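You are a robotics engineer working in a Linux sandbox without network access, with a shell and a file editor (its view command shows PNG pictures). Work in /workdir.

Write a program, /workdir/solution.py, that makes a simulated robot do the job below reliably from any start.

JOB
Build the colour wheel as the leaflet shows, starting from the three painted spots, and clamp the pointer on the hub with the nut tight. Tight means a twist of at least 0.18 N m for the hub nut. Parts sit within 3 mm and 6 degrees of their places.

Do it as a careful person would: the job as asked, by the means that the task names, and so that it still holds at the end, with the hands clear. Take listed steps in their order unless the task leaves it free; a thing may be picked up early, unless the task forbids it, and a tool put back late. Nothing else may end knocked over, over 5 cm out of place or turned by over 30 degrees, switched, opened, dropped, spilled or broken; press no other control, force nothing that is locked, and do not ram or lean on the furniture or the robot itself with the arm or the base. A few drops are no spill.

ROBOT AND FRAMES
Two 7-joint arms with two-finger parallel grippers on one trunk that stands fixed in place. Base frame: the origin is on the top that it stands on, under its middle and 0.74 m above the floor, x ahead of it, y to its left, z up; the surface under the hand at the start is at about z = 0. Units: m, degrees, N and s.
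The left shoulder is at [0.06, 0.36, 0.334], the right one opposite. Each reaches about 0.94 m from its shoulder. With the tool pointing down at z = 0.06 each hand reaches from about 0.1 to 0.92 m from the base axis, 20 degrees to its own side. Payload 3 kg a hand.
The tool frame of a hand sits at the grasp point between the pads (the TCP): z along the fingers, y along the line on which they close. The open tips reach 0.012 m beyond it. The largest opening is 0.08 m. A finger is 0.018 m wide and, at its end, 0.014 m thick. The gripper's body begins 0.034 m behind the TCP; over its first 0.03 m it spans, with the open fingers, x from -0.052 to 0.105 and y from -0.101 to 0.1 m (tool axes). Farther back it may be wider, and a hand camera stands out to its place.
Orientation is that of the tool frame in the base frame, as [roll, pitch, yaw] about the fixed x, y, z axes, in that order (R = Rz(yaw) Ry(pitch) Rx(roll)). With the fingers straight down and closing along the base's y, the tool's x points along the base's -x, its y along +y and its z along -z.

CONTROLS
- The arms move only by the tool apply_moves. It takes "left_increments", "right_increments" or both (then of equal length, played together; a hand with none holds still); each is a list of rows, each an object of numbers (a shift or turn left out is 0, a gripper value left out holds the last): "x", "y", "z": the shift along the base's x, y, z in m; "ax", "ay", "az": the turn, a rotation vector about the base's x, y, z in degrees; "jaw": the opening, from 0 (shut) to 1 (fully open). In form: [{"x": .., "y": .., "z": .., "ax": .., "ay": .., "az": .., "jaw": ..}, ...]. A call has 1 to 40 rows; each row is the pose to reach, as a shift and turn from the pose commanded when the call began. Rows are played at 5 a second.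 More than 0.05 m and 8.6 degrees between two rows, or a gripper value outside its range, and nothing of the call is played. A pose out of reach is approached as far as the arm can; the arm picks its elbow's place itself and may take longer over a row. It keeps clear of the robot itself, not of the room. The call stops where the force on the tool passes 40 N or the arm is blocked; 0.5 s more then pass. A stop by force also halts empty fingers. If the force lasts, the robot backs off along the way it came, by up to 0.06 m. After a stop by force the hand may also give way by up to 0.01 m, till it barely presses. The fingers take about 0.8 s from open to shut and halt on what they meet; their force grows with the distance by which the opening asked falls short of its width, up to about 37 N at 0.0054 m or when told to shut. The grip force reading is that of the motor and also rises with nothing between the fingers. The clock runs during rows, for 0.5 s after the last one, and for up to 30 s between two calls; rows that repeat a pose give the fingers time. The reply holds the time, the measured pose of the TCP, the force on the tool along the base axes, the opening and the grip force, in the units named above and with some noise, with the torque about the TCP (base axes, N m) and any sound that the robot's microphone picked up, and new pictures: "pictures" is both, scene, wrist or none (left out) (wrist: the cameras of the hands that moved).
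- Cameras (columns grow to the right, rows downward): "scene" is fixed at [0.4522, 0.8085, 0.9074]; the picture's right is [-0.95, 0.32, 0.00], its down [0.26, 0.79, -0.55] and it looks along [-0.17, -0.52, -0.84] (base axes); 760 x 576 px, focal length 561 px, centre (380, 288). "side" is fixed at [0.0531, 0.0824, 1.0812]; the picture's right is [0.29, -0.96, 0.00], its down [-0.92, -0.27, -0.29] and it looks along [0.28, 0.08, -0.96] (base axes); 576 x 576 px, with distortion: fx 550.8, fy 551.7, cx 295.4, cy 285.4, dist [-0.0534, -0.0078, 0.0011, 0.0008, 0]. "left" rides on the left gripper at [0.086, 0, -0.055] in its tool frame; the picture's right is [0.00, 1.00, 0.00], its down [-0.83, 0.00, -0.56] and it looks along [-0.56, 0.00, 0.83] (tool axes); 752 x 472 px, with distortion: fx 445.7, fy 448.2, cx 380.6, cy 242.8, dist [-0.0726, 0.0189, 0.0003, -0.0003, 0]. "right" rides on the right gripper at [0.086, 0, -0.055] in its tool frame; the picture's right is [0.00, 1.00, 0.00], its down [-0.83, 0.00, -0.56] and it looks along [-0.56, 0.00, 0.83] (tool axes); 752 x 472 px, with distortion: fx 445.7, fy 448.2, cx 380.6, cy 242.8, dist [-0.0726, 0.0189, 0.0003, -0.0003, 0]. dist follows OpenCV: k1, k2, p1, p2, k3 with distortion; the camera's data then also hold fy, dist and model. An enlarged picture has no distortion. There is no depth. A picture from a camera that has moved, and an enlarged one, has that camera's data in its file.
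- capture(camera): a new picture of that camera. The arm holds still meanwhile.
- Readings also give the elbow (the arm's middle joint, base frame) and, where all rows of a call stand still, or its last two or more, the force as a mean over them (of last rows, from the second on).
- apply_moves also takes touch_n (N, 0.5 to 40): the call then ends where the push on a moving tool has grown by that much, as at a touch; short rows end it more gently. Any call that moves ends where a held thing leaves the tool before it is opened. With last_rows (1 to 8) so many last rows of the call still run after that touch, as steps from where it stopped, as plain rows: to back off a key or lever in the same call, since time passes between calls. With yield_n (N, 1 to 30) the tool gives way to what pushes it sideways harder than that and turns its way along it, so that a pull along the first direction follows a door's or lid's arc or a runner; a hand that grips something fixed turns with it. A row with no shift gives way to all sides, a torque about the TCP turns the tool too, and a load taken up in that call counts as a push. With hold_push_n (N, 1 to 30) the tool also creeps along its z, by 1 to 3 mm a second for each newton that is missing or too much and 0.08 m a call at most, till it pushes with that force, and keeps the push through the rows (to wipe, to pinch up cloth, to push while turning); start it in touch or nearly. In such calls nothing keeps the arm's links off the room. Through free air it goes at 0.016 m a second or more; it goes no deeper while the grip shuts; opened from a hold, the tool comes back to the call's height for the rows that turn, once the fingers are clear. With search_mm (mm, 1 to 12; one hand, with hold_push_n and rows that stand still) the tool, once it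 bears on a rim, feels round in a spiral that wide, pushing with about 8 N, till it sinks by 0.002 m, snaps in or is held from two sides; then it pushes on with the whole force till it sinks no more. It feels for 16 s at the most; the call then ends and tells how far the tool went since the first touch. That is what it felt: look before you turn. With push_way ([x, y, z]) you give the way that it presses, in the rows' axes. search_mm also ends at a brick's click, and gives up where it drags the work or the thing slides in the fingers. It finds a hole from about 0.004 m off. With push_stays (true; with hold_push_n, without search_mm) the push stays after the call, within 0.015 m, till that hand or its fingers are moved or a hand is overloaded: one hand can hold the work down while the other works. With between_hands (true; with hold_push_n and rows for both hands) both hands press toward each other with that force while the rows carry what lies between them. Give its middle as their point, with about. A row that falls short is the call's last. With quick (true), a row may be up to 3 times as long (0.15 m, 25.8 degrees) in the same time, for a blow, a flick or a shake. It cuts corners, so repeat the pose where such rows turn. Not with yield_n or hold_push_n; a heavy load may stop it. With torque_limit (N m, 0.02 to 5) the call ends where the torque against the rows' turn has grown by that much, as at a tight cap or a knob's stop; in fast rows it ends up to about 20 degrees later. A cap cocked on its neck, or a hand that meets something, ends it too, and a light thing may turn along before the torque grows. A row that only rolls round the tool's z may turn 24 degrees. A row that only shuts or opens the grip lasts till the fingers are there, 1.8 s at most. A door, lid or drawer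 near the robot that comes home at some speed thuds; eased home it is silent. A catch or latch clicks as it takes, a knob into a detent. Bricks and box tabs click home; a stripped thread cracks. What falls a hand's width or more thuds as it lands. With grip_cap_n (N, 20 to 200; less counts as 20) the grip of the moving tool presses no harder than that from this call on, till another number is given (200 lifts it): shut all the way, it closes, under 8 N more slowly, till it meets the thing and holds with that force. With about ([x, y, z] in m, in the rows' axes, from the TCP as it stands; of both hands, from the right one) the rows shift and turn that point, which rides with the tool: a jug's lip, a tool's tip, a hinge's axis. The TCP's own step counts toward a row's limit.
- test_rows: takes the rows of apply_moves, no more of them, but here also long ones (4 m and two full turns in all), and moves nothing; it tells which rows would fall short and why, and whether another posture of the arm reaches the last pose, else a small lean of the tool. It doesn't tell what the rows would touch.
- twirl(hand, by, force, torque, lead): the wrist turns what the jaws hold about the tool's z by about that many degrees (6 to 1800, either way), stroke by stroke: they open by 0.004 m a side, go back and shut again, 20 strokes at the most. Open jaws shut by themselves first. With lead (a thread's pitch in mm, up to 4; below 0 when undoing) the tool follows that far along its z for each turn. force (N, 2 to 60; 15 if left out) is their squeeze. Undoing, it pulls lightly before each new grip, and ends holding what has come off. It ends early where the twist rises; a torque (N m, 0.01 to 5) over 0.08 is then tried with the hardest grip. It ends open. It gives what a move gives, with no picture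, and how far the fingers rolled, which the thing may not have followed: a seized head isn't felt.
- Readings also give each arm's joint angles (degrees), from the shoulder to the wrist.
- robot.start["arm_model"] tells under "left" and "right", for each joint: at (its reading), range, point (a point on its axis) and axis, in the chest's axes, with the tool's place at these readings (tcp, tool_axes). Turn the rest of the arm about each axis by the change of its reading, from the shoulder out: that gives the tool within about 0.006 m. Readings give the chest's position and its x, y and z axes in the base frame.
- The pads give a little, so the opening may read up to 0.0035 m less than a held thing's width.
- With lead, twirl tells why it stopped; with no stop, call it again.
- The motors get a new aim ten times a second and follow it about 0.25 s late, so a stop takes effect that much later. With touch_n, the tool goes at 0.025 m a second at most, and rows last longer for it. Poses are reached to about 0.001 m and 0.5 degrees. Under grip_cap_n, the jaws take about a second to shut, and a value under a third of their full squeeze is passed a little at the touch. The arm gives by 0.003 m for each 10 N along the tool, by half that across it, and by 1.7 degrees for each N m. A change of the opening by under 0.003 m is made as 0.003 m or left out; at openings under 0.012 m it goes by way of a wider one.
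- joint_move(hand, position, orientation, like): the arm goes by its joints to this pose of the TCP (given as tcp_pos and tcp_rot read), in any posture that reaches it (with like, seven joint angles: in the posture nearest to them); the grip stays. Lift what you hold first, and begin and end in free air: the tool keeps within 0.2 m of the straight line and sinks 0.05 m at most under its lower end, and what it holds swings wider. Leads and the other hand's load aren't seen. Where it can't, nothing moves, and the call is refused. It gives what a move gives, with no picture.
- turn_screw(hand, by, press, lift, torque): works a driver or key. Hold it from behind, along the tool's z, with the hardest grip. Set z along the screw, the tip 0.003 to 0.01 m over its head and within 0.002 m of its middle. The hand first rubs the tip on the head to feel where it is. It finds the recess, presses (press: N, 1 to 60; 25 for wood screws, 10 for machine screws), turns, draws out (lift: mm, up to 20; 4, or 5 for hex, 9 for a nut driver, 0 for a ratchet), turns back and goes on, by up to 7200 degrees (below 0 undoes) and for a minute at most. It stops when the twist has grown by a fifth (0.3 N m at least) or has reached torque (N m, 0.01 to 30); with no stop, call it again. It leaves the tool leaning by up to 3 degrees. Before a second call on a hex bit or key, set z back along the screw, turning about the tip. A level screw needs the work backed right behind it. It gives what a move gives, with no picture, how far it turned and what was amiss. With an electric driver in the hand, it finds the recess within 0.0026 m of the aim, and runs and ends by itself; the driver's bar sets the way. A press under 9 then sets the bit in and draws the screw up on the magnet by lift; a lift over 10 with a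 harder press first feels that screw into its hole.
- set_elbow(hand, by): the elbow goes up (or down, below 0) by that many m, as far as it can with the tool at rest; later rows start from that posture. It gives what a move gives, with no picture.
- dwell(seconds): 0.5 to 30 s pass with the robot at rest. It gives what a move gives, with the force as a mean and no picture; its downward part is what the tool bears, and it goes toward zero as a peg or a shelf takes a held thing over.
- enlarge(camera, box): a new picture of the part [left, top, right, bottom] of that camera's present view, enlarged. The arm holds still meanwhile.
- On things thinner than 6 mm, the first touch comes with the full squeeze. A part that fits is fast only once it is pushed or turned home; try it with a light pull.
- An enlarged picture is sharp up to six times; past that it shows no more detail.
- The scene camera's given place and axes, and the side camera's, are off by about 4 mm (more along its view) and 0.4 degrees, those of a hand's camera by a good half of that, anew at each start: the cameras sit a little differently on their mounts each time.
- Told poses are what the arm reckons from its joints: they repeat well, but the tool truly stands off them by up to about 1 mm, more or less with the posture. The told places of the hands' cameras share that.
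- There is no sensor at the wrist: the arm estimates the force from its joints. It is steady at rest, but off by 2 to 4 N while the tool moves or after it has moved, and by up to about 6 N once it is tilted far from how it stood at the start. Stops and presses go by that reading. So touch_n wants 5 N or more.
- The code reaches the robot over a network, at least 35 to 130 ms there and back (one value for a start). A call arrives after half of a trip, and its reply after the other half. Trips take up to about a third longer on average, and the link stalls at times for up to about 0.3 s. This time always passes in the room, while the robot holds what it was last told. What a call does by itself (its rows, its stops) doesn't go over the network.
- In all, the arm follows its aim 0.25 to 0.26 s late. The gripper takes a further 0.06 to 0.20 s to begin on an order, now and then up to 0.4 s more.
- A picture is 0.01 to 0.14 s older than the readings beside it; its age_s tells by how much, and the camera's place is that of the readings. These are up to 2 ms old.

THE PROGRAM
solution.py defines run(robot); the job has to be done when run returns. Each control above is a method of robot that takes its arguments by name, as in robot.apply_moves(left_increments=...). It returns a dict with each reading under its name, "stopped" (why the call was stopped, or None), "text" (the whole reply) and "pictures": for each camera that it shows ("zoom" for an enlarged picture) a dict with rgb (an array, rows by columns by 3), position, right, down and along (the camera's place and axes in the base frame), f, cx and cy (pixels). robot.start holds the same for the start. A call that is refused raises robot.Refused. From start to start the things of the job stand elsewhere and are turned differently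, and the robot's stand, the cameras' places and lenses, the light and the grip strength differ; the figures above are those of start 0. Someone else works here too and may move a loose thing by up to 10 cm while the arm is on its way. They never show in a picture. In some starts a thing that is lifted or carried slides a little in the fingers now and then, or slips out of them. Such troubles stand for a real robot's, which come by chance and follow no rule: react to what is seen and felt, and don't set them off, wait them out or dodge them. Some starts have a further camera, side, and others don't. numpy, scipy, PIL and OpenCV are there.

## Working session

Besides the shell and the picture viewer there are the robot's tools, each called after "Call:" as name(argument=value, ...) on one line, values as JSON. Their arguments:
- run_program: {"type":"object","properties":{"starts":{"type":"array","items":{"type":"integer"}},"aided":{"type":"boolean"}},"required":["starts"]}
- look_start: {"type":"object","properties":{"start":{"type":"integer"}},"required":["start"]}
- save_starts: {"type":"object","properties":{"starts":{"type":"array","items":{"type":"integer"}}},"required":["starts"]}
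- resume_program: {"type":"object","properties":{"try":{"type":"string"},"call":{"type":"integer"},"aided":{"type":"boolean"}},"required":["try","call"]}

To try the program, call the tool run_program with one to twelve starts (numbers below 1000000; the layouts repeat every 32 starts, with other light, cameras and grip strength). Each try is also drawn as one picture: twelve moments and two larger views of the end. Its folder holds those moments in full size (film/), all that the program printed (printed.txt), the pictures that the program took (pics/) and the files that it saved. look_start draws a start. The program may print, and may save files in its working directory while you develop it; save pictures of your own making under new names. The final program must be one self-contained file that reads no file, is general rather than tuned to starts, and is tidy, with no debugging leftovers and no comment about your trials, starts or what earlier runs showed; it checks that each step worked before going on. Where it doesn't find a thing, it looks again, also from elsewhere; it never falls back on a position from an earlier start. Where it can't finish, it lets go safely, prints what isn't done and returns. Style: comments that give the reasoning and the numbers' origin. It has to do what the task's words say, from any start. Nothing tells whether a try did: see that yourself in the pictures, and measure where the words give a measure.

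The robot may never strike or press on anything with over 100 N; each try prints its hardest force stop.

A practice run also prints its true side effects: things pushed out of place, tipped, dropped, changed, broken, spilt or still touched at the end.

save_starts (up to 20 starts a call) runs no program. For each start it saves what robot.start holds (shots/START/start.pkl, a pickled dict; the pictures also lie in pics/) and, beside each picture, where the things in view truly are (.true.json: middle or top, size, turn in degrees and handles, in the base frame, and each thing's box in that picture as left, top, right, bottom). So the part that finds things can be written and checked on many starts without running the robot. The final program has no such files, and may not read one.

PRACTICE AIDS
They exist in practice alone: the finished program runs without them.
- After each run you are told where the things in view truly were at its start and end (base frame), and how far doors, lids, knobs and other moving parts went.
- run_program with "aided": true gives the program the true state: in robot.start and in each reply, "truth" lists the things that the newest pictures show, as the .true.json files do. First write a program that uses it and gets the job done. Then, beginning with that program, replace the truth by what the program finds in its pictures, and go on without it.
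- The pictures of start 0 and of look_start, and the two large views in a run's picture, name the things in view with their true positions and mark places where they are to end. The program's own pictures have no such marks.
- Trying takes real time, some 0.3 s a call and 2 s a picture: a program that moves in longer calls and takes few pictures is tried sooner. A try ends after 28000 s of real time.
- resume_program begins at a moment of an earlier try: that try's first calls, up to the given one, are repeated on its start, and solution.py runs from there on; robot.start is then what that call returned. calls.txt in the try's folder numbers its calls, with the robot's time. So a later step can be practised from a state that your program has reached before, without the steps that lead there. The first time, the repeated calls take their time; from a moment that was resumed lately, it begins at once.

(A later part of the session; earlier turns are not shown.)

```bash
cd /workdir && wc -l src/*.py dev/tail.py dev/off.py && cat src/00_head.py src/10_kin.py src/20_room.py
```

```text
  100 src/00_head.py
   79 src/10_kin.py
   78 src/20_room.py
  189 src/30_arm.py
   77 src/40_parts.py
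  260 src/50_view.py
   48 src/60_grips.py
  436 src/70_job.py
   52 dev/tail.py
   21 dev/off.py
 1340 total
"""Build the colour wheel: 18 tiles into the disc's pockets, then the pointer and the nut.

All measuring is done with the hand cameras, by fitting models of the parts to the pictures.
Poses are 4 x 4 matrices in the base frame; lengths are in metres and angles in degrees.
"""
import itertools
from dataclasses import dataclass

import cv2
import numpy as np
from scipy import ndimage
from scipy.optimize import least_squares, linear_sum_assignment
from scipy.spatial import ConvexHull
from scipy.spatial.transform import Rotation


class Stuck(Exception):
    """The job cannot be carried on; the message says why."""


# ---------------------------------------------------------------------------- geometry

X, Y, Z = np.eye(3)
inv = np.linalg.inv


def unit(v):
    return v / np.maximum(np.linalg.norm(v, axis=-1, keepdims=True), 1e-12)


def dot(a, b):
    return np.sum(a * b, axis=-1)


def wrap(degrees, period=360.0):
    return (degrees + period / 2) % period - period / 2


def turn(axis, degrees):
    """Rotation matrices about one unit axis, for one angle or an array of them."""
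    a = np.radians(np.asarray(degrees, float))[..., None, None]
    k = np.cross(np.eye(3), axis)
    return np.eye(3) + np.sin(a) * k + (1 - np.cos(a)) * (k @ k)


def angle_about(axis, a, b):
    """The turn about an axis that brings vector a round to vector b."""
    return np.degrees(np.arctan2(dot(axis, np.cross(a, b)),
                                 dot(a, b) - dot(axis, a) * dot(axis, b)))


def frame(position=(0, 0, 0), rot=np.eye(3)):
    pose = np.eye(4)
    pose[:3, :3], pose[:3, 3] = rot, position
    return pose


def spin(degrees, axis=Z):
    return frame(rot=turn(axis, degrees))


def screw(step):
    """The pose for a shift (first three numbers) and a rotation vector in degrees (last three)."""
    return frame(step[:3], cv2.Rodrigues(np.radians(step[3:6]))[0])


def unscrew(pose):
    return np.r_[pose[:3, 3], Rotation.from_matrix(pose[:3, :3]).as_rotvec(degrees=True)]


def place(pose, points):
    return np.asarray(points, float) @ pose[:3, :3].T + pose[:3, 3]


def raised(pose, height):
    return frame(height * Z) @ pose


def heading(pose):
    return np.degrees(np.arctan2(pose[1, 0], pose[0, 0]))


def slant(pose):
    """How far a pose's z axis is from the vertical."""
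    return np.degrees(np.arccos(min(abs(pose[2, 2]), 1.0)))


def distance(a, b):
    return np.linalg.norm(a[:3, 3] - b[:3, 3])


def ring(radius, count, start=0.0):
    """Corners of a regular polygon in the plane z = 0, anticlockwise."""
    return radius * turn(Z, start + np.arange(count) * 360 / count)[:, :, 0]


def lattice(xs, ys, zs):
    return np.array(list(itertools.product(xs, ys, zs)), float)


# ---------------------------------------------------------------------------- kinematics

class Chain:
    """Forward and closed-form inverse kinematics of one arm, from robot.start["arm_model"]."""

    def __init__(self, model, chest, chest_axes):
        axes = np.array(chest_axes, float)
        self.at = np.array(model["at"], float)
        self.low, self.high = np.array(model["range"], float).T
        self.points = chest + np.array(model["point"], float) @ axes
        self.axes = unit(np.array(model["axis"], float) @ axes)
        self.tcp = chest + np.array(model["tcp"], float) @ axes
        tool = (np.array(model["tool_axes"], float) @ axes).T
        self.tool = Rotation.from_matrix(tool).as_matrix()
        self.shoulder, self.elbow, self.wrist = self.points[[1, 3, 5]]
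        self.upper = np.linalg.norm(self.elbow - self.shoulder)
        self.fore = np.linalg.norm(self.wrist - self.elbow)

    def links(self, q):
        """For postures q (n x 7): how each link has moved since the start (n x 7 x 4 x 4)."""
        q = np.atleast_2d(q)
        moved = np.tile(np.eye(4), (len(q), 7, 1, 1))
        for j in range(7):
            own = turn(self.axes[j], q[:, j] - self.at[j])
            moved[:, j, :3, :3], moved[:, j, :3, 3] = own, self.points[j] - own @ self.points[j]
            if j:
                moved[:, j] = moved[:, j - 1] @ moved[:, j]
        return moved

    def forward(self, q):
        return self.links(q)[:, 6] @ frame(self.tcp, self.tool)

    def inverse(self, pose, step=2.0):
        """All postures for a tool pose, sampled over the one free motion of seven joints.

        The pose and a value of joint 7 fix the wrist. Its distance from the shoulder gives
        joint 4, the direction to the shoulder joints 5 and 6, and what is left joints 1 to 3.
        """
        ax = self.axes
        hand = pose[:3, :3] @ self.tool.T
        q7 = np.arange(self.low[6] + 1, self.high[6], step)
        back7 = turn(ax[6], self.at[6] - q7)
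        offset = self.points[6] + back7 @ (self.wrist - self.points[6]) - self.tcp
        wrist = pose[:3, 3] + offset @ hand.T
        span = np.linalg.norm(self.shoulder - wrist, axis=1)
        cosine = (self.upper ** 2 + self.fore ** 2 - span ** 2) / (2 * self.upper * self.fore)
        keep = np.abs(cosine) < 1
        q7, link6, wrist = q7[keep], hand @ back7[keep], wrist[keep]
        bend = angle_about(ax[3], self.shoulder - self.elbow, self.wrist - self.elbow)
        d4 = np.sign(bend) * np.degrees(np.arccos(cosine[keep])) - bend
        seen4 = self.elbow + turn(ax[3], -d4) @ (self.shoulder - self.elbow) - self.wrist
        seen6 = np.einsum("nji,nj->ni", link6, self.shoulder - wrist)
        found = []
        for d5, d6, ok in two_turns(ax[4], ax[5], unit(seen6), unit(seen4)):
            link3 = link6 @ turn(ax[5], -d6) @ turn(ax[4], -d5) @ turn(ax[3], -d4)
            for d1, d2, fine in two_turns(ax[0], ax[1], ax[2], link3 @ ax[2]):
                rest = turn(ax[1], -d2) @ turn(ax[0], -d1) @ link3
                d3 = angle_about(ax[2], ax[3], rest @ ax[3])
                q = self.at + np.stack([d1, d2, d3, d4, d5, d6, q7 - self.at[6]], 1)
                found.append(q[ok & fine])
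        middle = (self.low + self.high) / 2
        q = middle + wrap(np.concatenate(found) - middle)
        return q[self.slack(q) > 0]

    def slack(self, q):
        """Degrees left to the nearest joint limit."""
        return np.minimum(q - self.low, self.high - q).min(-1)


def two_turns(first, second, start, goal):
    """Both pairs of angles with turn(first) @ turn(second) @ start = goal, for square axes."""
    a, b = dot(goal, first), dot(start, second)
    rest = 1 - a * a - b * b
    for sign in (1, -1):
        between = (a[..., None] * first + np.asarray(b)[..., None] * second
                   + sign * np.sqrt(np.maximum(rest, 0))[..., None] * np.cross(first, second))
        yield angle_about(first, between, goal), angle_about(second, start, between), rest > 0


# ---------------------------------------------------------------------------- obstacles

class Solid:
    """A convex obstacle, the hull of some corners, grown by a margin."""

    def __init__(self, corners, margin=0.0):
        self.planes = np.unique(ConvexHull(corners).equations.round(6), axis=0)
        self.margin = margin
        self.low, self.high = np.min(corners, 0), np.max(corners, 0)

    def gap(self, points):
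        return (points @ self.planes[:, :3].T + self.planes[:, 3]).max(-1) - self.margin


class Rod:
    """An obstacle made of all points within a radius of a line piece."""

    def __init__(self, start, end, radius):
        self.start, self.along = np.array(start, float), np.subtract(end, start)
        self.margin = radius
        self.low, self.high = np.minimum(start, end), np.maximum(start, end)

    def gap(self, points):
        share = np.clip((points - self.start) @ self.along / dot(self.along, self.along), 0, 1)
        return np.linalg.norm(points - self.start - share[..., None] * self.along, axis=-1) - self.margin


AMPLE = 0.03  # gaps wider than this are all equally good


def clearance(room, points, radii=0.0):
    """The smallest gap of each row of balls (rows x balls x 3) to any obstacle, at most AMPLE."""
    radii = np.broadcast_to(radii, points.shape[:2])
    low, high = points - (radii + AMPLE)[..., None], points + (radii + AMPLE)[..., None]
    least = np.full(points.shape[:2], AMPLE)
    for thing in room:
        near = ((high > thing.low - thing.margin) & (low < thing.high + thing.margin)).all(-1)
        if near.any():
            least[near] = np.minimum(least[near], thing.gap(points[near]) - radii[near])
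    return least.min(1)


# The robot's own camera mast and its foot bracket stand between the arms and lean backwards.
MAST = [Rod((0.01, 0, 0), (0.01, 0, 0.05), 0.055), Rod((0.02, 0, 0), (-0.2, 0, 1.1), 0.06),
        Rod((0.055, 0, 0.105), (-0.1, 0, 0.105), 0.04)]
# The arms stay over the table, where the room's other furniture is not.
FENCE = [Solid(lattice((-2, 2), (0.92, 2), (-1, 2))), Solid(lattice((-2, 2), (-2, -0.62), (-1, 2))),
         Solid(lattice((-2, -0.28), (-2, 2), (-1, 2)))]

# Points on the hand in the tool frame: palm, body, the box on its back and the camera.
HAND = np.concatenate([
    lattice((-0.02, 0, 0.02), np.linspace(-0.092, 0.092, 11), [-0.034]),
    lattice((-0.024, 0.024), np.linspace(-0.101, 0.101, 9), (-0.043, -0.075, -0.11)),
    lattice((-0.052,), (-0.015, 0.015), (-0.045, -0.083)),
    lattice((0.045, 0.07, 0.105), (-0.014, 0.014), (-0.048, -0.082))])
TIP = 0.012      # the finger tips lie this far beyond the TCP
FULL_JAW = 0.08
# One finger, its pad in the plane y = 0: 18 x 14.3 mm at the tip, thicker towards the palm.
FINGER = np.concatenate([
    lattice(np.linspace(-0.009, 0.009, 5), np.linspace(0, 0.0143, 4), [TIP]),
    lattice((-0.009, 0, 0.009), (0, 0.0143), [-0.0055]),
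    lattice((-0.0105, 0, 0.0105), (0, 0.0253), (-0.022, -0.034))])


def fingers(opening):
    one = FINGER + opening / 2 * Y
    return one, one * (1, -1, 1)


def hand_points(opening, load=None):
    return np.concatenate([HAND, *fingers(opening)] + ([] if load is None else [load]))


def hand_clearance(room, poses, points):
    poses = np.asarray(poses)
    return clearance(room, points @ poses[:, :3, :3].transpose(0, 2, 1) + poses[:, None, :3, 3])
```

```bash
cd /workdir && cat src/30_arm.py src/40_parts.py src/60_grips.py
```

```text
# ---------------------------------------------------------------------------- moving an arm

DOWN = frame(rot=np.diag([-1.0, 1.0, -1.0]))  # fingers down, camera towards the robot
# The hand camera in the tool frame, with its axes right, down and along the view.
CAMERA = frame((0.086, 0, -0.055), np.array([[0, 1, 0], [-0.828, 0, -0.561], [-0.561, 0, 0.828]]).T)
# Cost of a degree in each joint: the shoulder moves the whole arm, the wrist very little.
JOINT_WEIGHT = np.array([1.0, 1.0, 0.7, 1.0, 0.4, 0.6, 0.3])
SELF_GAP = 0.107  # the controller keeps the hand this far from the axis of an arm's column


class Arm:
    """One arm: its latest readings, the planning of its moves, and its camera."""

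    def __init__(self, robot, side):
        start = robot.start
        self.robot, self.side = robot, side
        self.chain = chain = Chain(start["arm_model"][side], np.array(start["chest position"]),
                                   start["chest axes"])
        self.column = Rod(chain.shoulder * (1, 1, 0), chain.shoulder, SELF_GAP)
        # Balls round elbow, forearm and wrist, as (link, centre at the start, radius).
        balls = [(3, chain.elbow + s * chain.axes[3], 0.065) for s in (-0.04, 0.04)]
        balls += [(3, chain.elbow + s * (chain.wrist - chain.elbow), 0.07) for s in (0.25, 0.5, 0.75)]
        balls += [(4, chain.wrist + s * chain.axes[5], 0.06) for s in (-0.06, 0, 0.06)]
        balls += [(6, chain.tcp - s * chain.tool[:, 2], 0.055) for s in (0.15, 0.21, 0.26)]
        self.ball_link, centres, self.ball_radius = map(np.array, zip(*balls))
        self.ball_centre = np.c_[centres, np.ones(len(balls))]
        self.mount = np.zeros(6)  # correction of the camera's told pose, in its own frame
        self.white = np.ones(3)   # colour of the grey disc in this camera
        self.load = None          # corners of the thing held, in the tool frame
        self.read(start)
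        self.rest = self.q        # where it stands while the other arm works

    def read(self, reply):
        own = {key[len(self.side) + 1:]: value for key, value in reply.items()
               if key.startswith(self.side + "_")}
        rot = Rotation.from_euler("xyz", own["tcp_rot"], degrees=True).as_matrix()
        self.pose = frame(own["tcp_pos"], rot)
        self.q = np.array(own["joint angles"], float)
        self.force = np.array(own["contact_force"], float)
        self.opening = own["opening"]
        self.stopped = reply["stopped"]
        return reply

    def as_obstacles(self):
        """The resting arm, with the 3 cm that the controller keeps between the arms."""
        chain, moved = self.chain, self.chain.links(self.rest)[0]
        axle = moved[0, :3, :3] @ chain.axes[1] * 0.045
        joints = [chain.shoulder, place(moved[2], chain.elbow), place(moved[4], chain.wrist),
                  place(moved[6], chain.tcp - 0.2 * chain.tool[:, 2]), place(moved[6], chain.tcp)]
        return [self.column, Rod(chain.shoulder - axle, chain.shoulder + axle, 0.1),
                *(Rod(a, b, r) for a, b, r in zip(joints, joints[1:], (0.1, 0.13, 0.12, 0.14)))]

    # ---- planning

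    def link_clearance(self, room, q):
        moved = self.chain.links(q)[:, self.ball_link]
        return clearance(room, (moved @ self.ball_centre[..., None])[..., :3, 0], self.ball_radius)

    def clearance(self, room, q):
        hand = hand_clearance(room, self.chain.forward(q), hand_points(self.opening, self.load))
        return np.minimum(hand, self.link_clearance(room, q))

    def postures(self, room, poses):
        """Postures at the first pose from which the arm can go on through the others.

        Returns a few (cost, posture), cheapest first. Straight moves let the elbow sink back
        into the arm's plane, so postures with joint 3 near zero cost least.
        """
        first = now = None
        for pose in poses:
            q = self.chain.inverse(pose)
            q = q[(self.chain.slack(q) > 4) & (np.abs(q[:, 2]) < 75)]
            q = q[self.link_clearance(room, q) > 0] if len(q) else q
            if not len(q):
                return []
            if first is None:
                first, now, slack = q, q, self.chain.slack(q)
                continue
            # A straight move takes the nearest posture; one further off is another branch.
            change = np.abs(now[:, None] - q[None]).max(-1)
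            fine = change.min(1) < 35
            first, now = first[fine], q[change.argmin(1)[fine]]
            slack = np.minimum(slack[fine], self.chain.slack(now))
        cost = (np.abs(first[:, 2]) + 0.25 * np.abs(first[:, 4]) + 3 * np.maximum(15 - slack, 0)
                + 0.1 * np.linalg.norm((first - self.q) * JOINT_WEIGHT, axis=1))
        best = []
        for i in np.argsort(cost):
            if len(best) < 3 and all(np.abs(first[i] - q).max() > 60 for _, q in best):
                best.append((cost[i], first[i]))
        return best

    def passable(self, room, a, b):
        """Whether turning the joints evenly from a to b keeps clear, and keeps a load low."""
        q = np.linspace(a, b, 3 + int(np.abs((b - a) * JOINT_WEIGHT).max() / 1.5))
        if self.load is not None:
            poses = self.chain.forward(q)
            for track, allowed in ((poses[:, 2, 3], 0.02), (poses[:, 2, 2], 0.05)):
                if np.abs(track - np.linspace(track[0], track[-1], len(q))).max() > allowed:
                    return False
        gaps = self.clearance(room, q)
        return gaps.min() >= min(0.012, gaps[0] - 0.002, gaps[-1] - 0.002) and gaps.min() > -0.01

    def halfway(self, room, a, b):
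        """Clear postures near the middle of a and b, with the tool's height and slant between."""
        ends, middle = self.chain.forward([a, b]), self.chain.forward((a + b) / 2)[0]
        axis = unit(ends[:, :3, 2].sum(0))
        level = Rotation.align_vectors([axis], [middle[:3, 2]])[0].as_matrix()
        middle = frame((*middle[:2, 3], ends[:, 2, 3].mean()), level @ middle[:3, :3])
        shifts = np.concatenate([[0 * Z]] + [np.r_[ring(r, 8), [r * Z]] for r in (0.03, 0.07, 0.12, 0.2)])
        poses = np.array([frame(shift) @ middle for shift in shifts])
        poses = poses[hand_clearance(room, poses, hand_points(self.opening, self.load)) > 0.02]
        found = []
        for pose in poses[:8]:
            q = self.chain.inverse(pose, 4.0)
            q = q[self.chain.slack(q) > 3]
            off = np.linalg.norm((q - (a + b) / 2) * JOINT_WEIGHT, axis=1)
            for i in np.argsort(off)[:8:2]:
                if self.link_clearance(room, q[i])[0] > 0.012:
                    found.append((off[i], q[i]))
                    break
        return [q for _, q in sorted(found, key=lambda item: item[0])[:2]]

    def route(self, room, a, b, depth=4):
        """Postures that lead from a to b, found by bending the way at its middle; or None."""
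        if self.passable(room, a, b):
            return [b]
        for via in self.halfway(room, a, b) if depth else []:
            first = self.route(room, a, via, depth - 1)
            second = first and self.route(room, via, b, depth - 1)
            if second:
                return first + second
        return None

    # ---- moving

    def travel(self, room, plans):
        """Go to the first pose of the best plan; a plan is (cost, poses to be reached in turn).

        Returns the index of the plan taken, or None where none can be reached.
        """
        options = [(cost + extra, i, q) for i, (extra, poses) in enumerate(plans)
                   for cost, q in self.postures(room, poses)]
        for _, i, goal in sorted(options, key=lambda option: option[0])[:8]:
            way = self.route(room, self.q, goal)
            try:
                while way:
                    skip = next((k for k in range(len(way) - 1, 0, -1)
                                 if self.passable(room, self.q, way[k])), 0)
                    self.swing(way[skip])
                    way = way[skip + 1:]
            except self.robot.Refused as e:
                self.note("refused", None, a=self.q, b=way[skip], why=str(e))
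                continue
            if way is not None:
                return i
        return None

    def swing(self, q):
        pose = self.chain.forward(q)[0]
        euler = Rotation.from_matrix(pose[:3, :3]).as_euler("xyz", degrees=True)
        self.read(self.robot.joint_move(hand=self.side, position=pose[:3, 3].tolist(),
                                        orientation=euler.tolist(), like=q.tolist()))

    def rows(self, goal, stride=0.03):
        """Rows for a straight move from the measured pose, which takes up the arm's sag."""
        step = unscrew(frame(goal[:3, 3] - self.pose[:3, 3], goal[:3, :3] @ self.pose[:3, :3].T))
        count = int(max(np.linalg.norm(step[:3]) / stride, np.linalg.norm(step[3:]) / 7)) + 1
        return [dict(zip(("x", "y", "z", "ax", "ay", "az"), (step * k / count).tolist()))
                for k in range(1, count + 1)]

    def play(self, rows, **options):
        return self.read(self.robot.apply_moves(**{self.side + "_increments": rows}, **options))

    def slide(self, goal, stride=0.03, **options):
        self.play(self.rows(goal, stride), **options)
        return distance(self.pose, goal) < 0.003

    def in_reach(self, goal):
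        text = self.robot.test_rows(**{self.side + "_increments": self.rows(goal)})["text"]
        return "fall short" not in text

    def set_jaw(self, opening):
        self.play([{"jaw": float(np.clip(opening / FULL_JAW, 0, 1))}])

    def look(self):
        """A picture after a still row, so that it is not older than the end of the last move."""
        return View(self, self.play([{"z": 0.0}], pictures="wrist")["pictures"][self.side])


# ---------------------------------------------------------------------------- the parts

BEVEL = 0.00025


class Shape:
    """A flat part: an outline (anticlockwise, in the plane of its top face) and a thickness."""

    def __init__(self, outline, thickness, period, spacing=0.003):
        self.top = np.c_[np.array(outline, float)[:, :2], np.zeros(len(outline))]
        self.thickness = thickness
        self.period = period  # it looks the same after this turn
        self.corners = np.r_[self.top, self.top - thickness * Z]
        sides = np.roll(self.top, -1, 0) - self.top
        counts = np.maximum(np.linalg.norm(sides, axis=1) / spacing - 1, 0).round().astype(int)
        # Points along the top edges, each with the outward direction of its side.
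        self.edge = np.concatenate([np.linspace(corner, corner + side, count + 2)[1:-1]
                                    for corner, side, count in zip(self.top, sides, counts)])
        self.outward = np.repeat(unit(np.cross(sides, Z)), counts, 0)
        # The edges are rounded, so they show this far inside the sharp outline.
        self.edge -= BEVEL * (self.outward + Z)
        self.foot = self.edge - (thickness - 3 * BEVEL) * Z


def trapezium(depth, long, short):
    """A tile, with x pointing to its long side, which faces outwards on the disc."""
    outline = [(depth, -long), (depth, long), (-depth, short), (-depth, -short)]
    return Shape(np.array(outline) / 2, 0.013, 360)


HUE = trapezium(0.042, 0.0645, 0.042)
TINT = trapezium(0.031, 0.0647, 0.0289)
POINTER = Shape([(0.08, -0.0015), (0.08, 0.0015), (0.02, 0.013), (-0.02, 0.013),
                 (-0.08, 0.0015), (-0.08, -0.0015), (-0.02, -0.013), (0.02, -0.013)], 0.008, 180)
NUT = Shape(ring(0.014, 12, 15), 0.016, 30, 0.0018)

LEAFLET = 0.42, 0.3  # an A3 sheet

# The disc's frame lies in the plane of the ribs' tops, with x towards the yellow spot.
DISC_RADIUS = 0.144
FLOOR, MAT = -0.0042, -0.0132  # heights of the pockets' floor and of the mat
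RIB = 0.003                    # width of a rib
BOSS, STUD = (0.012, 0.0128), (0.004, 0.0348)  # radius and top
# The two rings of pockets: number of sides, and distances of the inner and outer rib's middle.
RINGS = {HUE: (12, 0.084, 0.13), TINT: (6, 0.027, 0.062)}


def rib_points():
    """Points along the middle of all ribs, away from the junctions, and directions across them."""
    points, across = [], []
    for sides, inner, outer in RINGS.values():
        half = np.pi / sides
        for out, corner in zip(ring(1, sides), ring(1, sides, 180 / sides)):
            for reach, count in ((outer, 7), (inner, 5)):
                for share in np.linspace(-0.7, 0.7, count):
                    points.append(reach * (out + share * np.tan(half) * np.cross(Z, out)))
                    across.append(out)
            for share in np.linspace(0.2, 0.8, 6):
                points.append((inner + share * (outer - inner)) / np.cos(half) * corner)
                across.append(np.cross(Z, corner))
    return np.array(points), np.array(across)


RIB_POINTS, RIB_ACROSS = rib_points()


# Each part's shape and the hue angle (degrees) and saturation of its top under white light.
PARTS = {
    "yellow": (HUE, 51, 0.75), "yellow-orange": (HUE, 37, 0.68), "orange": (HUE, 20, 0.70),
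    "red-orange": (HUE, 6, 0.70), "red": (HUE, -3, 0.74), "red-violet": (HUE, -34, 0.59),
    "violet": (HUE, -98, 0.58), "blue-violet": (HUE, -117, 0.55), "blue": (HUE, -136, 0.68),
    "blue-green": (HUE, -175, 0.6), "green": (HUE, 135, 0.6), "yellow-green": (HUE, 80, 0.6),
    "primrose": (TINT, 55, 0.31), "peach": (TINT, 26, 0.36), "rose": (TINT, -12, 0.40),
    "lilac": (TINT, -100, 0.28), "sky": (TINT, -145, 0.37), "mint": (TINT, 135, 0.28),
    "pointer": (POINTER, 0, 0.0), "nut": (NUT, 40, 0.7)}


# ---------------------------------------------------------------------------- grips

@dataclass
class Grip:
    tool: np.ndarray  # the tool's pose in the part's frame
    width: float
    cost: float
    firm: bool        # on two parallel faces, near the middle: good enough to fit the part with


def list_grips(shape, depth, shifts, leans):
    """Grips on every pair of sides that face each other well enough, the best first.

    The hand may shift along the sides and lean about the line on which the fingers close.
    depth is how far the finger tips go down the sides.
    """
    ends = np.stack([shape.top, np.roll(shape.top, -1, 0)], 1)
    normals = unit(np.cross(ends[:, 1] - ends[:, 0], Z))
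    rim = np.linspace(ends[:, 0], ends[:, 1], 60).reshape(-1, 3)
    grips = []
    for i, j in itertools.permutations(range(len(ends)), 2):
        wedge = np.degrees(np.arccos(np.clip(-normals[i] @ normals[j], -1, 1)))
        if wedge > (61 if len(ends) == 4 else 1):  # the pads' friction holds a wedge of 60 degrees
            continue
        closing = unit(normals[i] - normals[j])
        sideways = np.cross(Z, closing)
        low, high = np.sort(ends[[i, j]] @ sideways, 1).T
        for shift, lean in itertools.product(shifts, leans):
            if not low.max() + 0.002 <= shift <= high.min() - 0.002:
                continue
            reach = rim[np.abs(rim @ sideways - shift) <= 0.009] @ closing
            if np.ptp(reach) > 0.07:
                continue
            height = TIP * np.cos(np.radians(lean)) + 0.009 * abs(np.sin(np.radians(lean))) - depth
            middle = shift * sideways + (reach.min() + reach.max()) / 2 * closing + height * Z
            tool = frame(middle, np.array([sideways, closing, -Z]).T) @ spin(lean, Y)
            grips.append(Grip(tool, np.ptp(reach), 3 * wedge + 4000 * abs(shift) + 3 * abs(lean),
                              wedge < 1 and abs(shift) < 0.013))
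    return sorted(grips, key=lambda grip: grip.cost)


# A seated tile stands 8.8 mm above the ribs, so the tips may go 7 mm down its sides. On a tint
# they go less far, or the thick part of the inner finger would meet the stud.
SHIFTS, LEANS = np.arange(-5, 6) * 0.006, (0, -10, 10, -20, 20)
GRIPS = {HUE: list_grips(HUE, 0.007, SHIFTS, LEANS), TINT: list_grips(TINT, 0.006, SHIFTS, LEANS),
         POINTER: list_grips(POINTER, 0.007, [0], LEANS), NUT: list_grips(NUT, 0.009, [0], LEANS)}
```

```bash
cd /workdir && cat src/50_view.py
```

```text
# ---------------------------------------------------------------------------- pictures

class View:
    """One picture of a hand camera."""

    def __init__(self, arm, picture):
        self.arm, self.tool = arm, arm.pose
        axes = np.array([picture[key] for key in ("right", "down", "along")], float).T
        self.told = frame(picture["position"], Rotation.from_matrix(axes).as_matrix())
        self.focal = np.array([picture["f"], picture.get("fy", picture["f"])], float)
        self.centre = np.array([picture["cx"], picture["cy"]], float)
        self.lens = np.array(picture.get("dist", np.zeros(5)), float)
        self.rgb = picture["rgb"].astype(np.float32)
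        self.size = np.array(self.rgb.shape[1::-1])
        self.fingers = [place(self.tool, finger) for finger in fingers(arm.opening + 0.001)]

    @property
    def pose(self):
        return self.told @ screw(self.arm.mount)

    def project(self, points, pose=None):
        local = place(inv(self.pose if pose is None else pose), points)
        x, y = np.moveaxis(local[..., :2] / np.maximum(local[..., 2:], 1e-3), -1, 0)
        k1, k2, p1, p2, k3 = self.lens
        r = np.minimum(x * x + y * y, 1.6)  # the lens model folds back far outside the picture
        gain = 1 + r * (k1 + r * (k2 + r * k3))
        bent = [x * gain + 2 * p1 * x * y + p2 * (r + 2 * x * x),
                y * gain + 2 * p2 * x * y + p1 * (r + 2 * y * y)]
        return np.clip(np.stack(bent, -1) * self.focal + self.centre, -1e4, 1e4)

    def ground(self, pixels, height):
        """Where the rays through some pixels meet a level plane."""
        flat = (np.array(pixels, float).reshape(-1, 1, 2) - self.centre) / self.focal
        flat = cv2.undistortPoints(flat, np.eye(3), self.lens).reshape(-1, 2)
        rays, eye = np.c_[flat, np.ones(len(flat))] @ self.pose[:3, :3].T, self.pose[:3, 3]
        return eye + rays * (height - eye[2]) / np.minimum(rays[:, 2:], -1e-3)

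    def sample(self, pixels, image=None):
        image = self.rgb if image is None else image
        grid = pixels.reshape(len(pixels), -1, 2).astype(np.float32)
        return cv2.remap(image, grid, None, cv2.INTER_LINEAR).reshape(pixels.shape[:-1] + image.shape[2:])

    def outline(self, corners):
        """A mask of the pixels that a convex body covers."""
        hull = cv2.convexHull(np.round(self.project(corners)).astype(np.int32))
        return cv2.fillConvexPoly(np.zeros(self.rgb.shape[:2], np.uint8), hull, 1)

    def unhidden(self, bodies=()):
        """A mask that is 1 off the picture's border, the fingers and the given bodies."""
        hidden = np.pad(np.zeros(self.size[::-1] - 2, np.uint8), 1, constant_values=1)
        for corners in [*self.fingers, *bodies]:
            hidden |= self.outline(corners)
        return 1.0 - cv2.dilate(hidden, np.ones((7, 7))).astype(np.float32)

    def shows(self, points, unhidden):
        return self.sample(self.project(points)[:, None], unhidden)[:, 0] > 0.99

    def colour(self, shape, pose, unhidden):
        """The colour of a part's top, taken near its edge, where there is no lettering."""
        points = place(pose, shape.edge - 0.003 * shape.outward)
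        points = points[self.shows(points, unhidden)]
        return np.median(self.sample(self.project(points)[:, None]), (0, 1)) if len(points) else np.zeros(3)

    def slopes(self, points, across, along, reach):
        """Colour slopes on short lines that cross an edge at the given points.

        Returns the points' pixels, the lines' directions, the offsets along them (pixels),
        the slopes (points x offsets x colours) and the colours themselves.
        """
        pixels = self.project(points)
        tangent = unit(self.project(points + 1e-3 * along) - pixels)
        normal = tangent[:, ::-1] * (1, -1)
        normal *= np.sign(dot(normal, self.project(points + 1e-3 * across) - pixels))[:, None]
        offsets = np.arange(-int(2 * reach) - 8, int(2 * reach) + 9) / 2
        grid = (pixels[:, None, None] + offsets[:, None, None] * normal[:, None, None]
                + np.linspace(-2, 2, 5)[:, None] * tangent[:, None, None])
        colours = self.sample(grid).mean(2)
        return pixels, normal, offsets, ndimage.gaussian_filter1d(colours, 1.6, 1, order=1) * 2, colours

    def pixel_size(self, point):
        return np.linalg.norm(point - self.told[:3, 3]) / self.focal[0]


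def peaks(strength, weight, offsets, reach):
    """In each row the peak within reach that the weights favour: its offset and its strength."""
    before, top, after = strength[:, :-2], strength[:, 1:-1], strength[:, 2:]
    score = np.where((top >= before) & (top > after), (strength * weight)[:, 1:-1], 0)
    score *= np.abs(offsets[1:-1]) <= reach
    exact = offsets[1:-1] + 0.25 * (after - before) / np.maximum(2 * top - before - after, 1e-9)
    best = np.arange(len(score)), score.argmax(1)
    return exact[best], score[best]


@dataclass
class Matches:
    """Model points whose edges were found in a picture, at these pixels, along these normals."""
    view: View
    points: np.ndarray
    pixels: np.ndarray
    normals: np.ndarray
    sought: int  # how many points should have been visible

    def misses(self, pose, camera=None):
        return dot(self.view.project(place(pose, self.points), camera) - self.pixels, self.normals)


def match_ribs(view, disc, reach, unhidden):
    """A rib's top is a light band between two shadows: a rise and a fall one rib width apart."""
    points, across = place(disc, RIB_POINTS), RIB_ACROSS @ disc[:3, :3].T
    flanks = [points - across * RIB / 2, points + across * RIB / 2]
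    visible = view.shows(flanks[0], unhidden) & view.shows(flanks[1], unhidden)
    if not visible.any():
        return Matches(view, np.zeros((0, 3)), np.zeros((0, 2)), np.zeros((0, 2)), 0)
    reach = max(reach / view.pixel_size(disc[:3, 3]), 1.5)
    strength = []
    for flank, sign in zip(flanks, (1, -1)):
        _, normals, offsets, slopes, colours = view.slopes(
            flank[visible], across[visible], np.cross(disc[:3, 2], across[visible]), reach)
        strength.append(np.maximum(sign * slopes.mean(2) / (colours.mean((1, 2))[:, None] + 8), 0))
    offset, score = peaks(np.sqrt(strength[0] * strength[1]), 1.0, offsets, reach)
    found = score > 0.012
    pixels = view.project(points[visible]) + offset[:, None] * normals
    return Matches(view, RIB_POINTS[visible][found], pixels[found], normals[found], visible.sum())


def solve(misses, spread, start=None, noise=0.5):
    """Robust least squares, each unknown held near zero by its spread.

    misses(unknowns) gives distances in pixels, which scatter by noise; larger ones count less.
    """
    spread = np.array(spread, float)
    x = np.zeros(len(spread)) if start is None else start / spread
    for scale in (4, 2, 1, 1):
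        miss = misses(x * spread) / noise
        slope = np.stack([(misses((x + 0.01 * e) * spread) / noise - miss) / 0.01
                          for e in np.eye(len(x))], 1)
        weighted = slope.T / (1 + (miss / (2 * scale)) ** 2)
        x = x - np.linalg.solve(weighted @ slope + np.eye(len(x)), weighted @ miss + x)
    return x * spread


def match_edges(view, shape, pose, reach, unhidden, with_foot=True):
    """Find a part's top edges, and the lower edges of the sides that face the camera."""
    facing = dot(shape.outward, place(inv(pose), view.pose[:3, 3]) - shape.edge) > 0.02
    facing &= with_foot
    points = np.r_[shape.edge, shape.foot[facing]]
    outward = np.r_[shape.outward, shape.outward[facing]] @ pose[:3, :3].T
    visible = view.shows(place(pose, points), unhidden)
    if not visible.any():
        return Matches(view, np.zeros((0, 3)), np.zeros((0, 2)), np.zeros((0, 2)), 0)
    points, outward = points[visible], outward[visible]
    reach = max(reach / view.pixel_size(pose[:3, 3]), 1.5)
    pixels, normals, offsets, slopes, colours = view.slopes(
        place(pose, points), outward, np.cross(pose[:3, 2], outward), reach)
    strength = np.linalg.norm(slopes, axis=2) / (colours.max((1, 2))[:, None] + 10)
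    # A top edge has the top's colour just inside it; a lower edge has a darker side there.
    top = view.colour(shape, pose, unhidden)
    unlike = np.linalg.norm(np.roll(colours, 5, 1) - top, axis=2) / (top.max() + 10)
    like = np.exp(-(unlike / 0.3) ** 2)
    weight = np.where(points[:, 2:] > -0.001, 0.15 + 0.85 * like, 1 - 0.7 * like)
    offset, score = peaks(strength, weight * np.exp(-0.5 * (offsets / reach) ** 2), offsets, reach)
    found = score > 0.01
    pixels = pixels + offset[:, None] * normals
    return Matches(view, points[found], pixels[found], normals[found], len(points))


def search(view, edge, across, period, height, least):
    """Level poses at which the model's edges lie on edges of the picture; the best come first.

    The picture is redrawn as seen from above. Edge directions are compared as doubled angles,
    so it does not matter which side of an edge is the lighter one.
    """
    step, radius = 0.0015, np.linalg.norm(edge, axis=1).max()
    middle = view.ground(view.centre, height)[0]
    count = int(min(1.1 * np.linalg.norm(middle - view.pose[:3, 3]), 0.4) / step)
    span = np.arange(-count, count + 1) * step
    pixels = view.project(middle + lattice(span, span, [0]).reshape(len(span), len(span), 3))
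    above = view.sample(pixels, cv2.GaussianBlur(view.rgb, (0, 0), 0.4 * step / view.pixel_size(middle)))
    dx, dy = np.gradient(above, axis=(0, 1))
    doubled = ((dx + 1j * dy) ** 2).sum(2) / (above.max(2) + 10) ** 2
    doubled *= view.sample(pixels, view.unhidden()) / (np.abs(doubled) + 0.004)
    field = cv2.GaussianBlur(np.dstack([doubled.real, doubled.imag]).astype(np.float32), (0, 0), 0.8)
    half = int(radius / step) + 2
    field = np.pad(field, ((half, half), (half, half), (0, 0)))
    yaws = np.linspace(0, period, int(np.radians(period) * radius / 0.0035) + 1, endpoint=False)
    best, best_yaw = np.zeros((2, len(span), len(span)), np.float32)
    for yaw in yaws:
        template = np.zeros((2 * half + 1, 2 * half + 1, 2), np.float32)
        cells = np.round(place(spin(yaw), edge)[:, :2] / step).astype(int) + half
        angle = 2 * (np.arctan2(across[:, 1], across[:, 0]) + np.radians(yaw))
        np.add.at(template, tuple(cells.T), np.c_[np.cos(angle), np.sin(angle)] / len(edge))
        score = cv2.matchTemplate(field, template, cv2.TM_CCORR)
        best_yaw[score > best] = yaw
        best = np.maximum(best, score)
    spots = np.argwhere((best == ndimage.maximum_filter(best, 7)) & (best > least))
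    return [frame(middle + (span[i], span[j], 0)) @ spin(best_yaw[i, j])
            for i, j in sorted(spots, key=lambda spot: -best[tuple(spot)])]


def fit_part(views, shape, guess, spread, reaches=(0.004, 0.002, 0.001), with_foot=True):
    """Refine a part's pose; also gives the share of its visible edges that the pictures confirm."""
    masks, step = [view.unhidden() for view in views], np.zeros(6)
    for reach in reaches:
        found = [match_edges(view, shape, guess @ screw(step), reach, mask, with_foot)
                 for view, mask in zip(views, masks)]
        if sum(len(m.points) for m in found) < 10:
            return guess, 0.0
        def misses(s):
            return np.concatenate([m.misses(guess @ screw(s)) for m in found if len(m.points)])
        step = solve(misses, spread, step)
    return guess @ screw(step), np.sum(np.abs(misses(step)) < 1) / sum(m.sought for m in found)


def fit_disc(view, guess, spread, reaches):
    unhidden, step = view.unhidden(), np.zeros(6)
    for reach in reaches:
        found = match_ribs(view, guess @ screw(step), reach, unhidden)
        step = solve(lambda s: found.misses(guess @ screw(s)), spread, step)
    pose = guess @ screw(step)
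    return pose, found


def chroma(rgb):
    """A colour as a complex number: its angle is the hue, its length the saturation."""
    return rgb @ np.exp(2j * np.pi / 3 * np.arange(3)) / (rgb.max(-1) + 1e-3)


def find_leaflet(views, disc):
    """The pose of the leaning sheet, or None: origin mid-way along its lower edge, z up the sheet.

    Its white margin is lighter than the table and the mat. The lower edge gives distance and
    turn, then the two side edges give the sideways place and the lean.
    """
    masks = [view.unhidden() for view in views]
    lights = [np.log(cv2.blur(view.rgb.min(2), (3, 3)) + 8) for view in views]

    def best(poses, inner, outer):
        poses = np.array(poses)
        total = count = 0
        for view, mask, light in zip(views, masks, lights):
            a, b = (view.project(p @ poses[:, :3, :3].transpose(0, 2, 1) + poses[:, None, :3, 3])
                    for p in (inner, outer))
            seen = view.sample(a, mask) * view.sample(b, mask) > 0.99
            total = total + (seen * np.clip(view.sample(a, light) - view.sample(b, light), -0.6, 0.6)).sum(1)
            count = count + seen.sum(1)
        score = total / (count + 5)
        return poses[score > score.max() - 0.01].mean(0), score.max()

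    along, up = np.linspace(-0.18, 0.18, 25), np.linspace(0.01, 0.12, 12)
    foot, first = best([frame((disc[0, 3] + x, disc[1, 3], disc[2, 3] + MAT)) @ spin(yaw)
                        for x in np.arange(DISC_RADIUS, 0.35, 0.002) for yaw in np.arange(-15, 15.1, 0.5)],
                       lattice([0.002], along, [0.003]), lattice([-0.003], along, [0]))
    half = LEAFLET[0] / 2
    pose, second = best([foot @ frame(y * Y) @ spin(lean, Y)
                         for y in np.arange(-0.15, 0.15, 0.002) for lean in range(10, 46)],
                        lattice([0], (0.003 - half, half - 0.003), up),
                        lattice([0], (-0.003 - half, half + 0.003), up))
    return screw(unscrew(pose)) if min(first, second) > 0.15 else None
```

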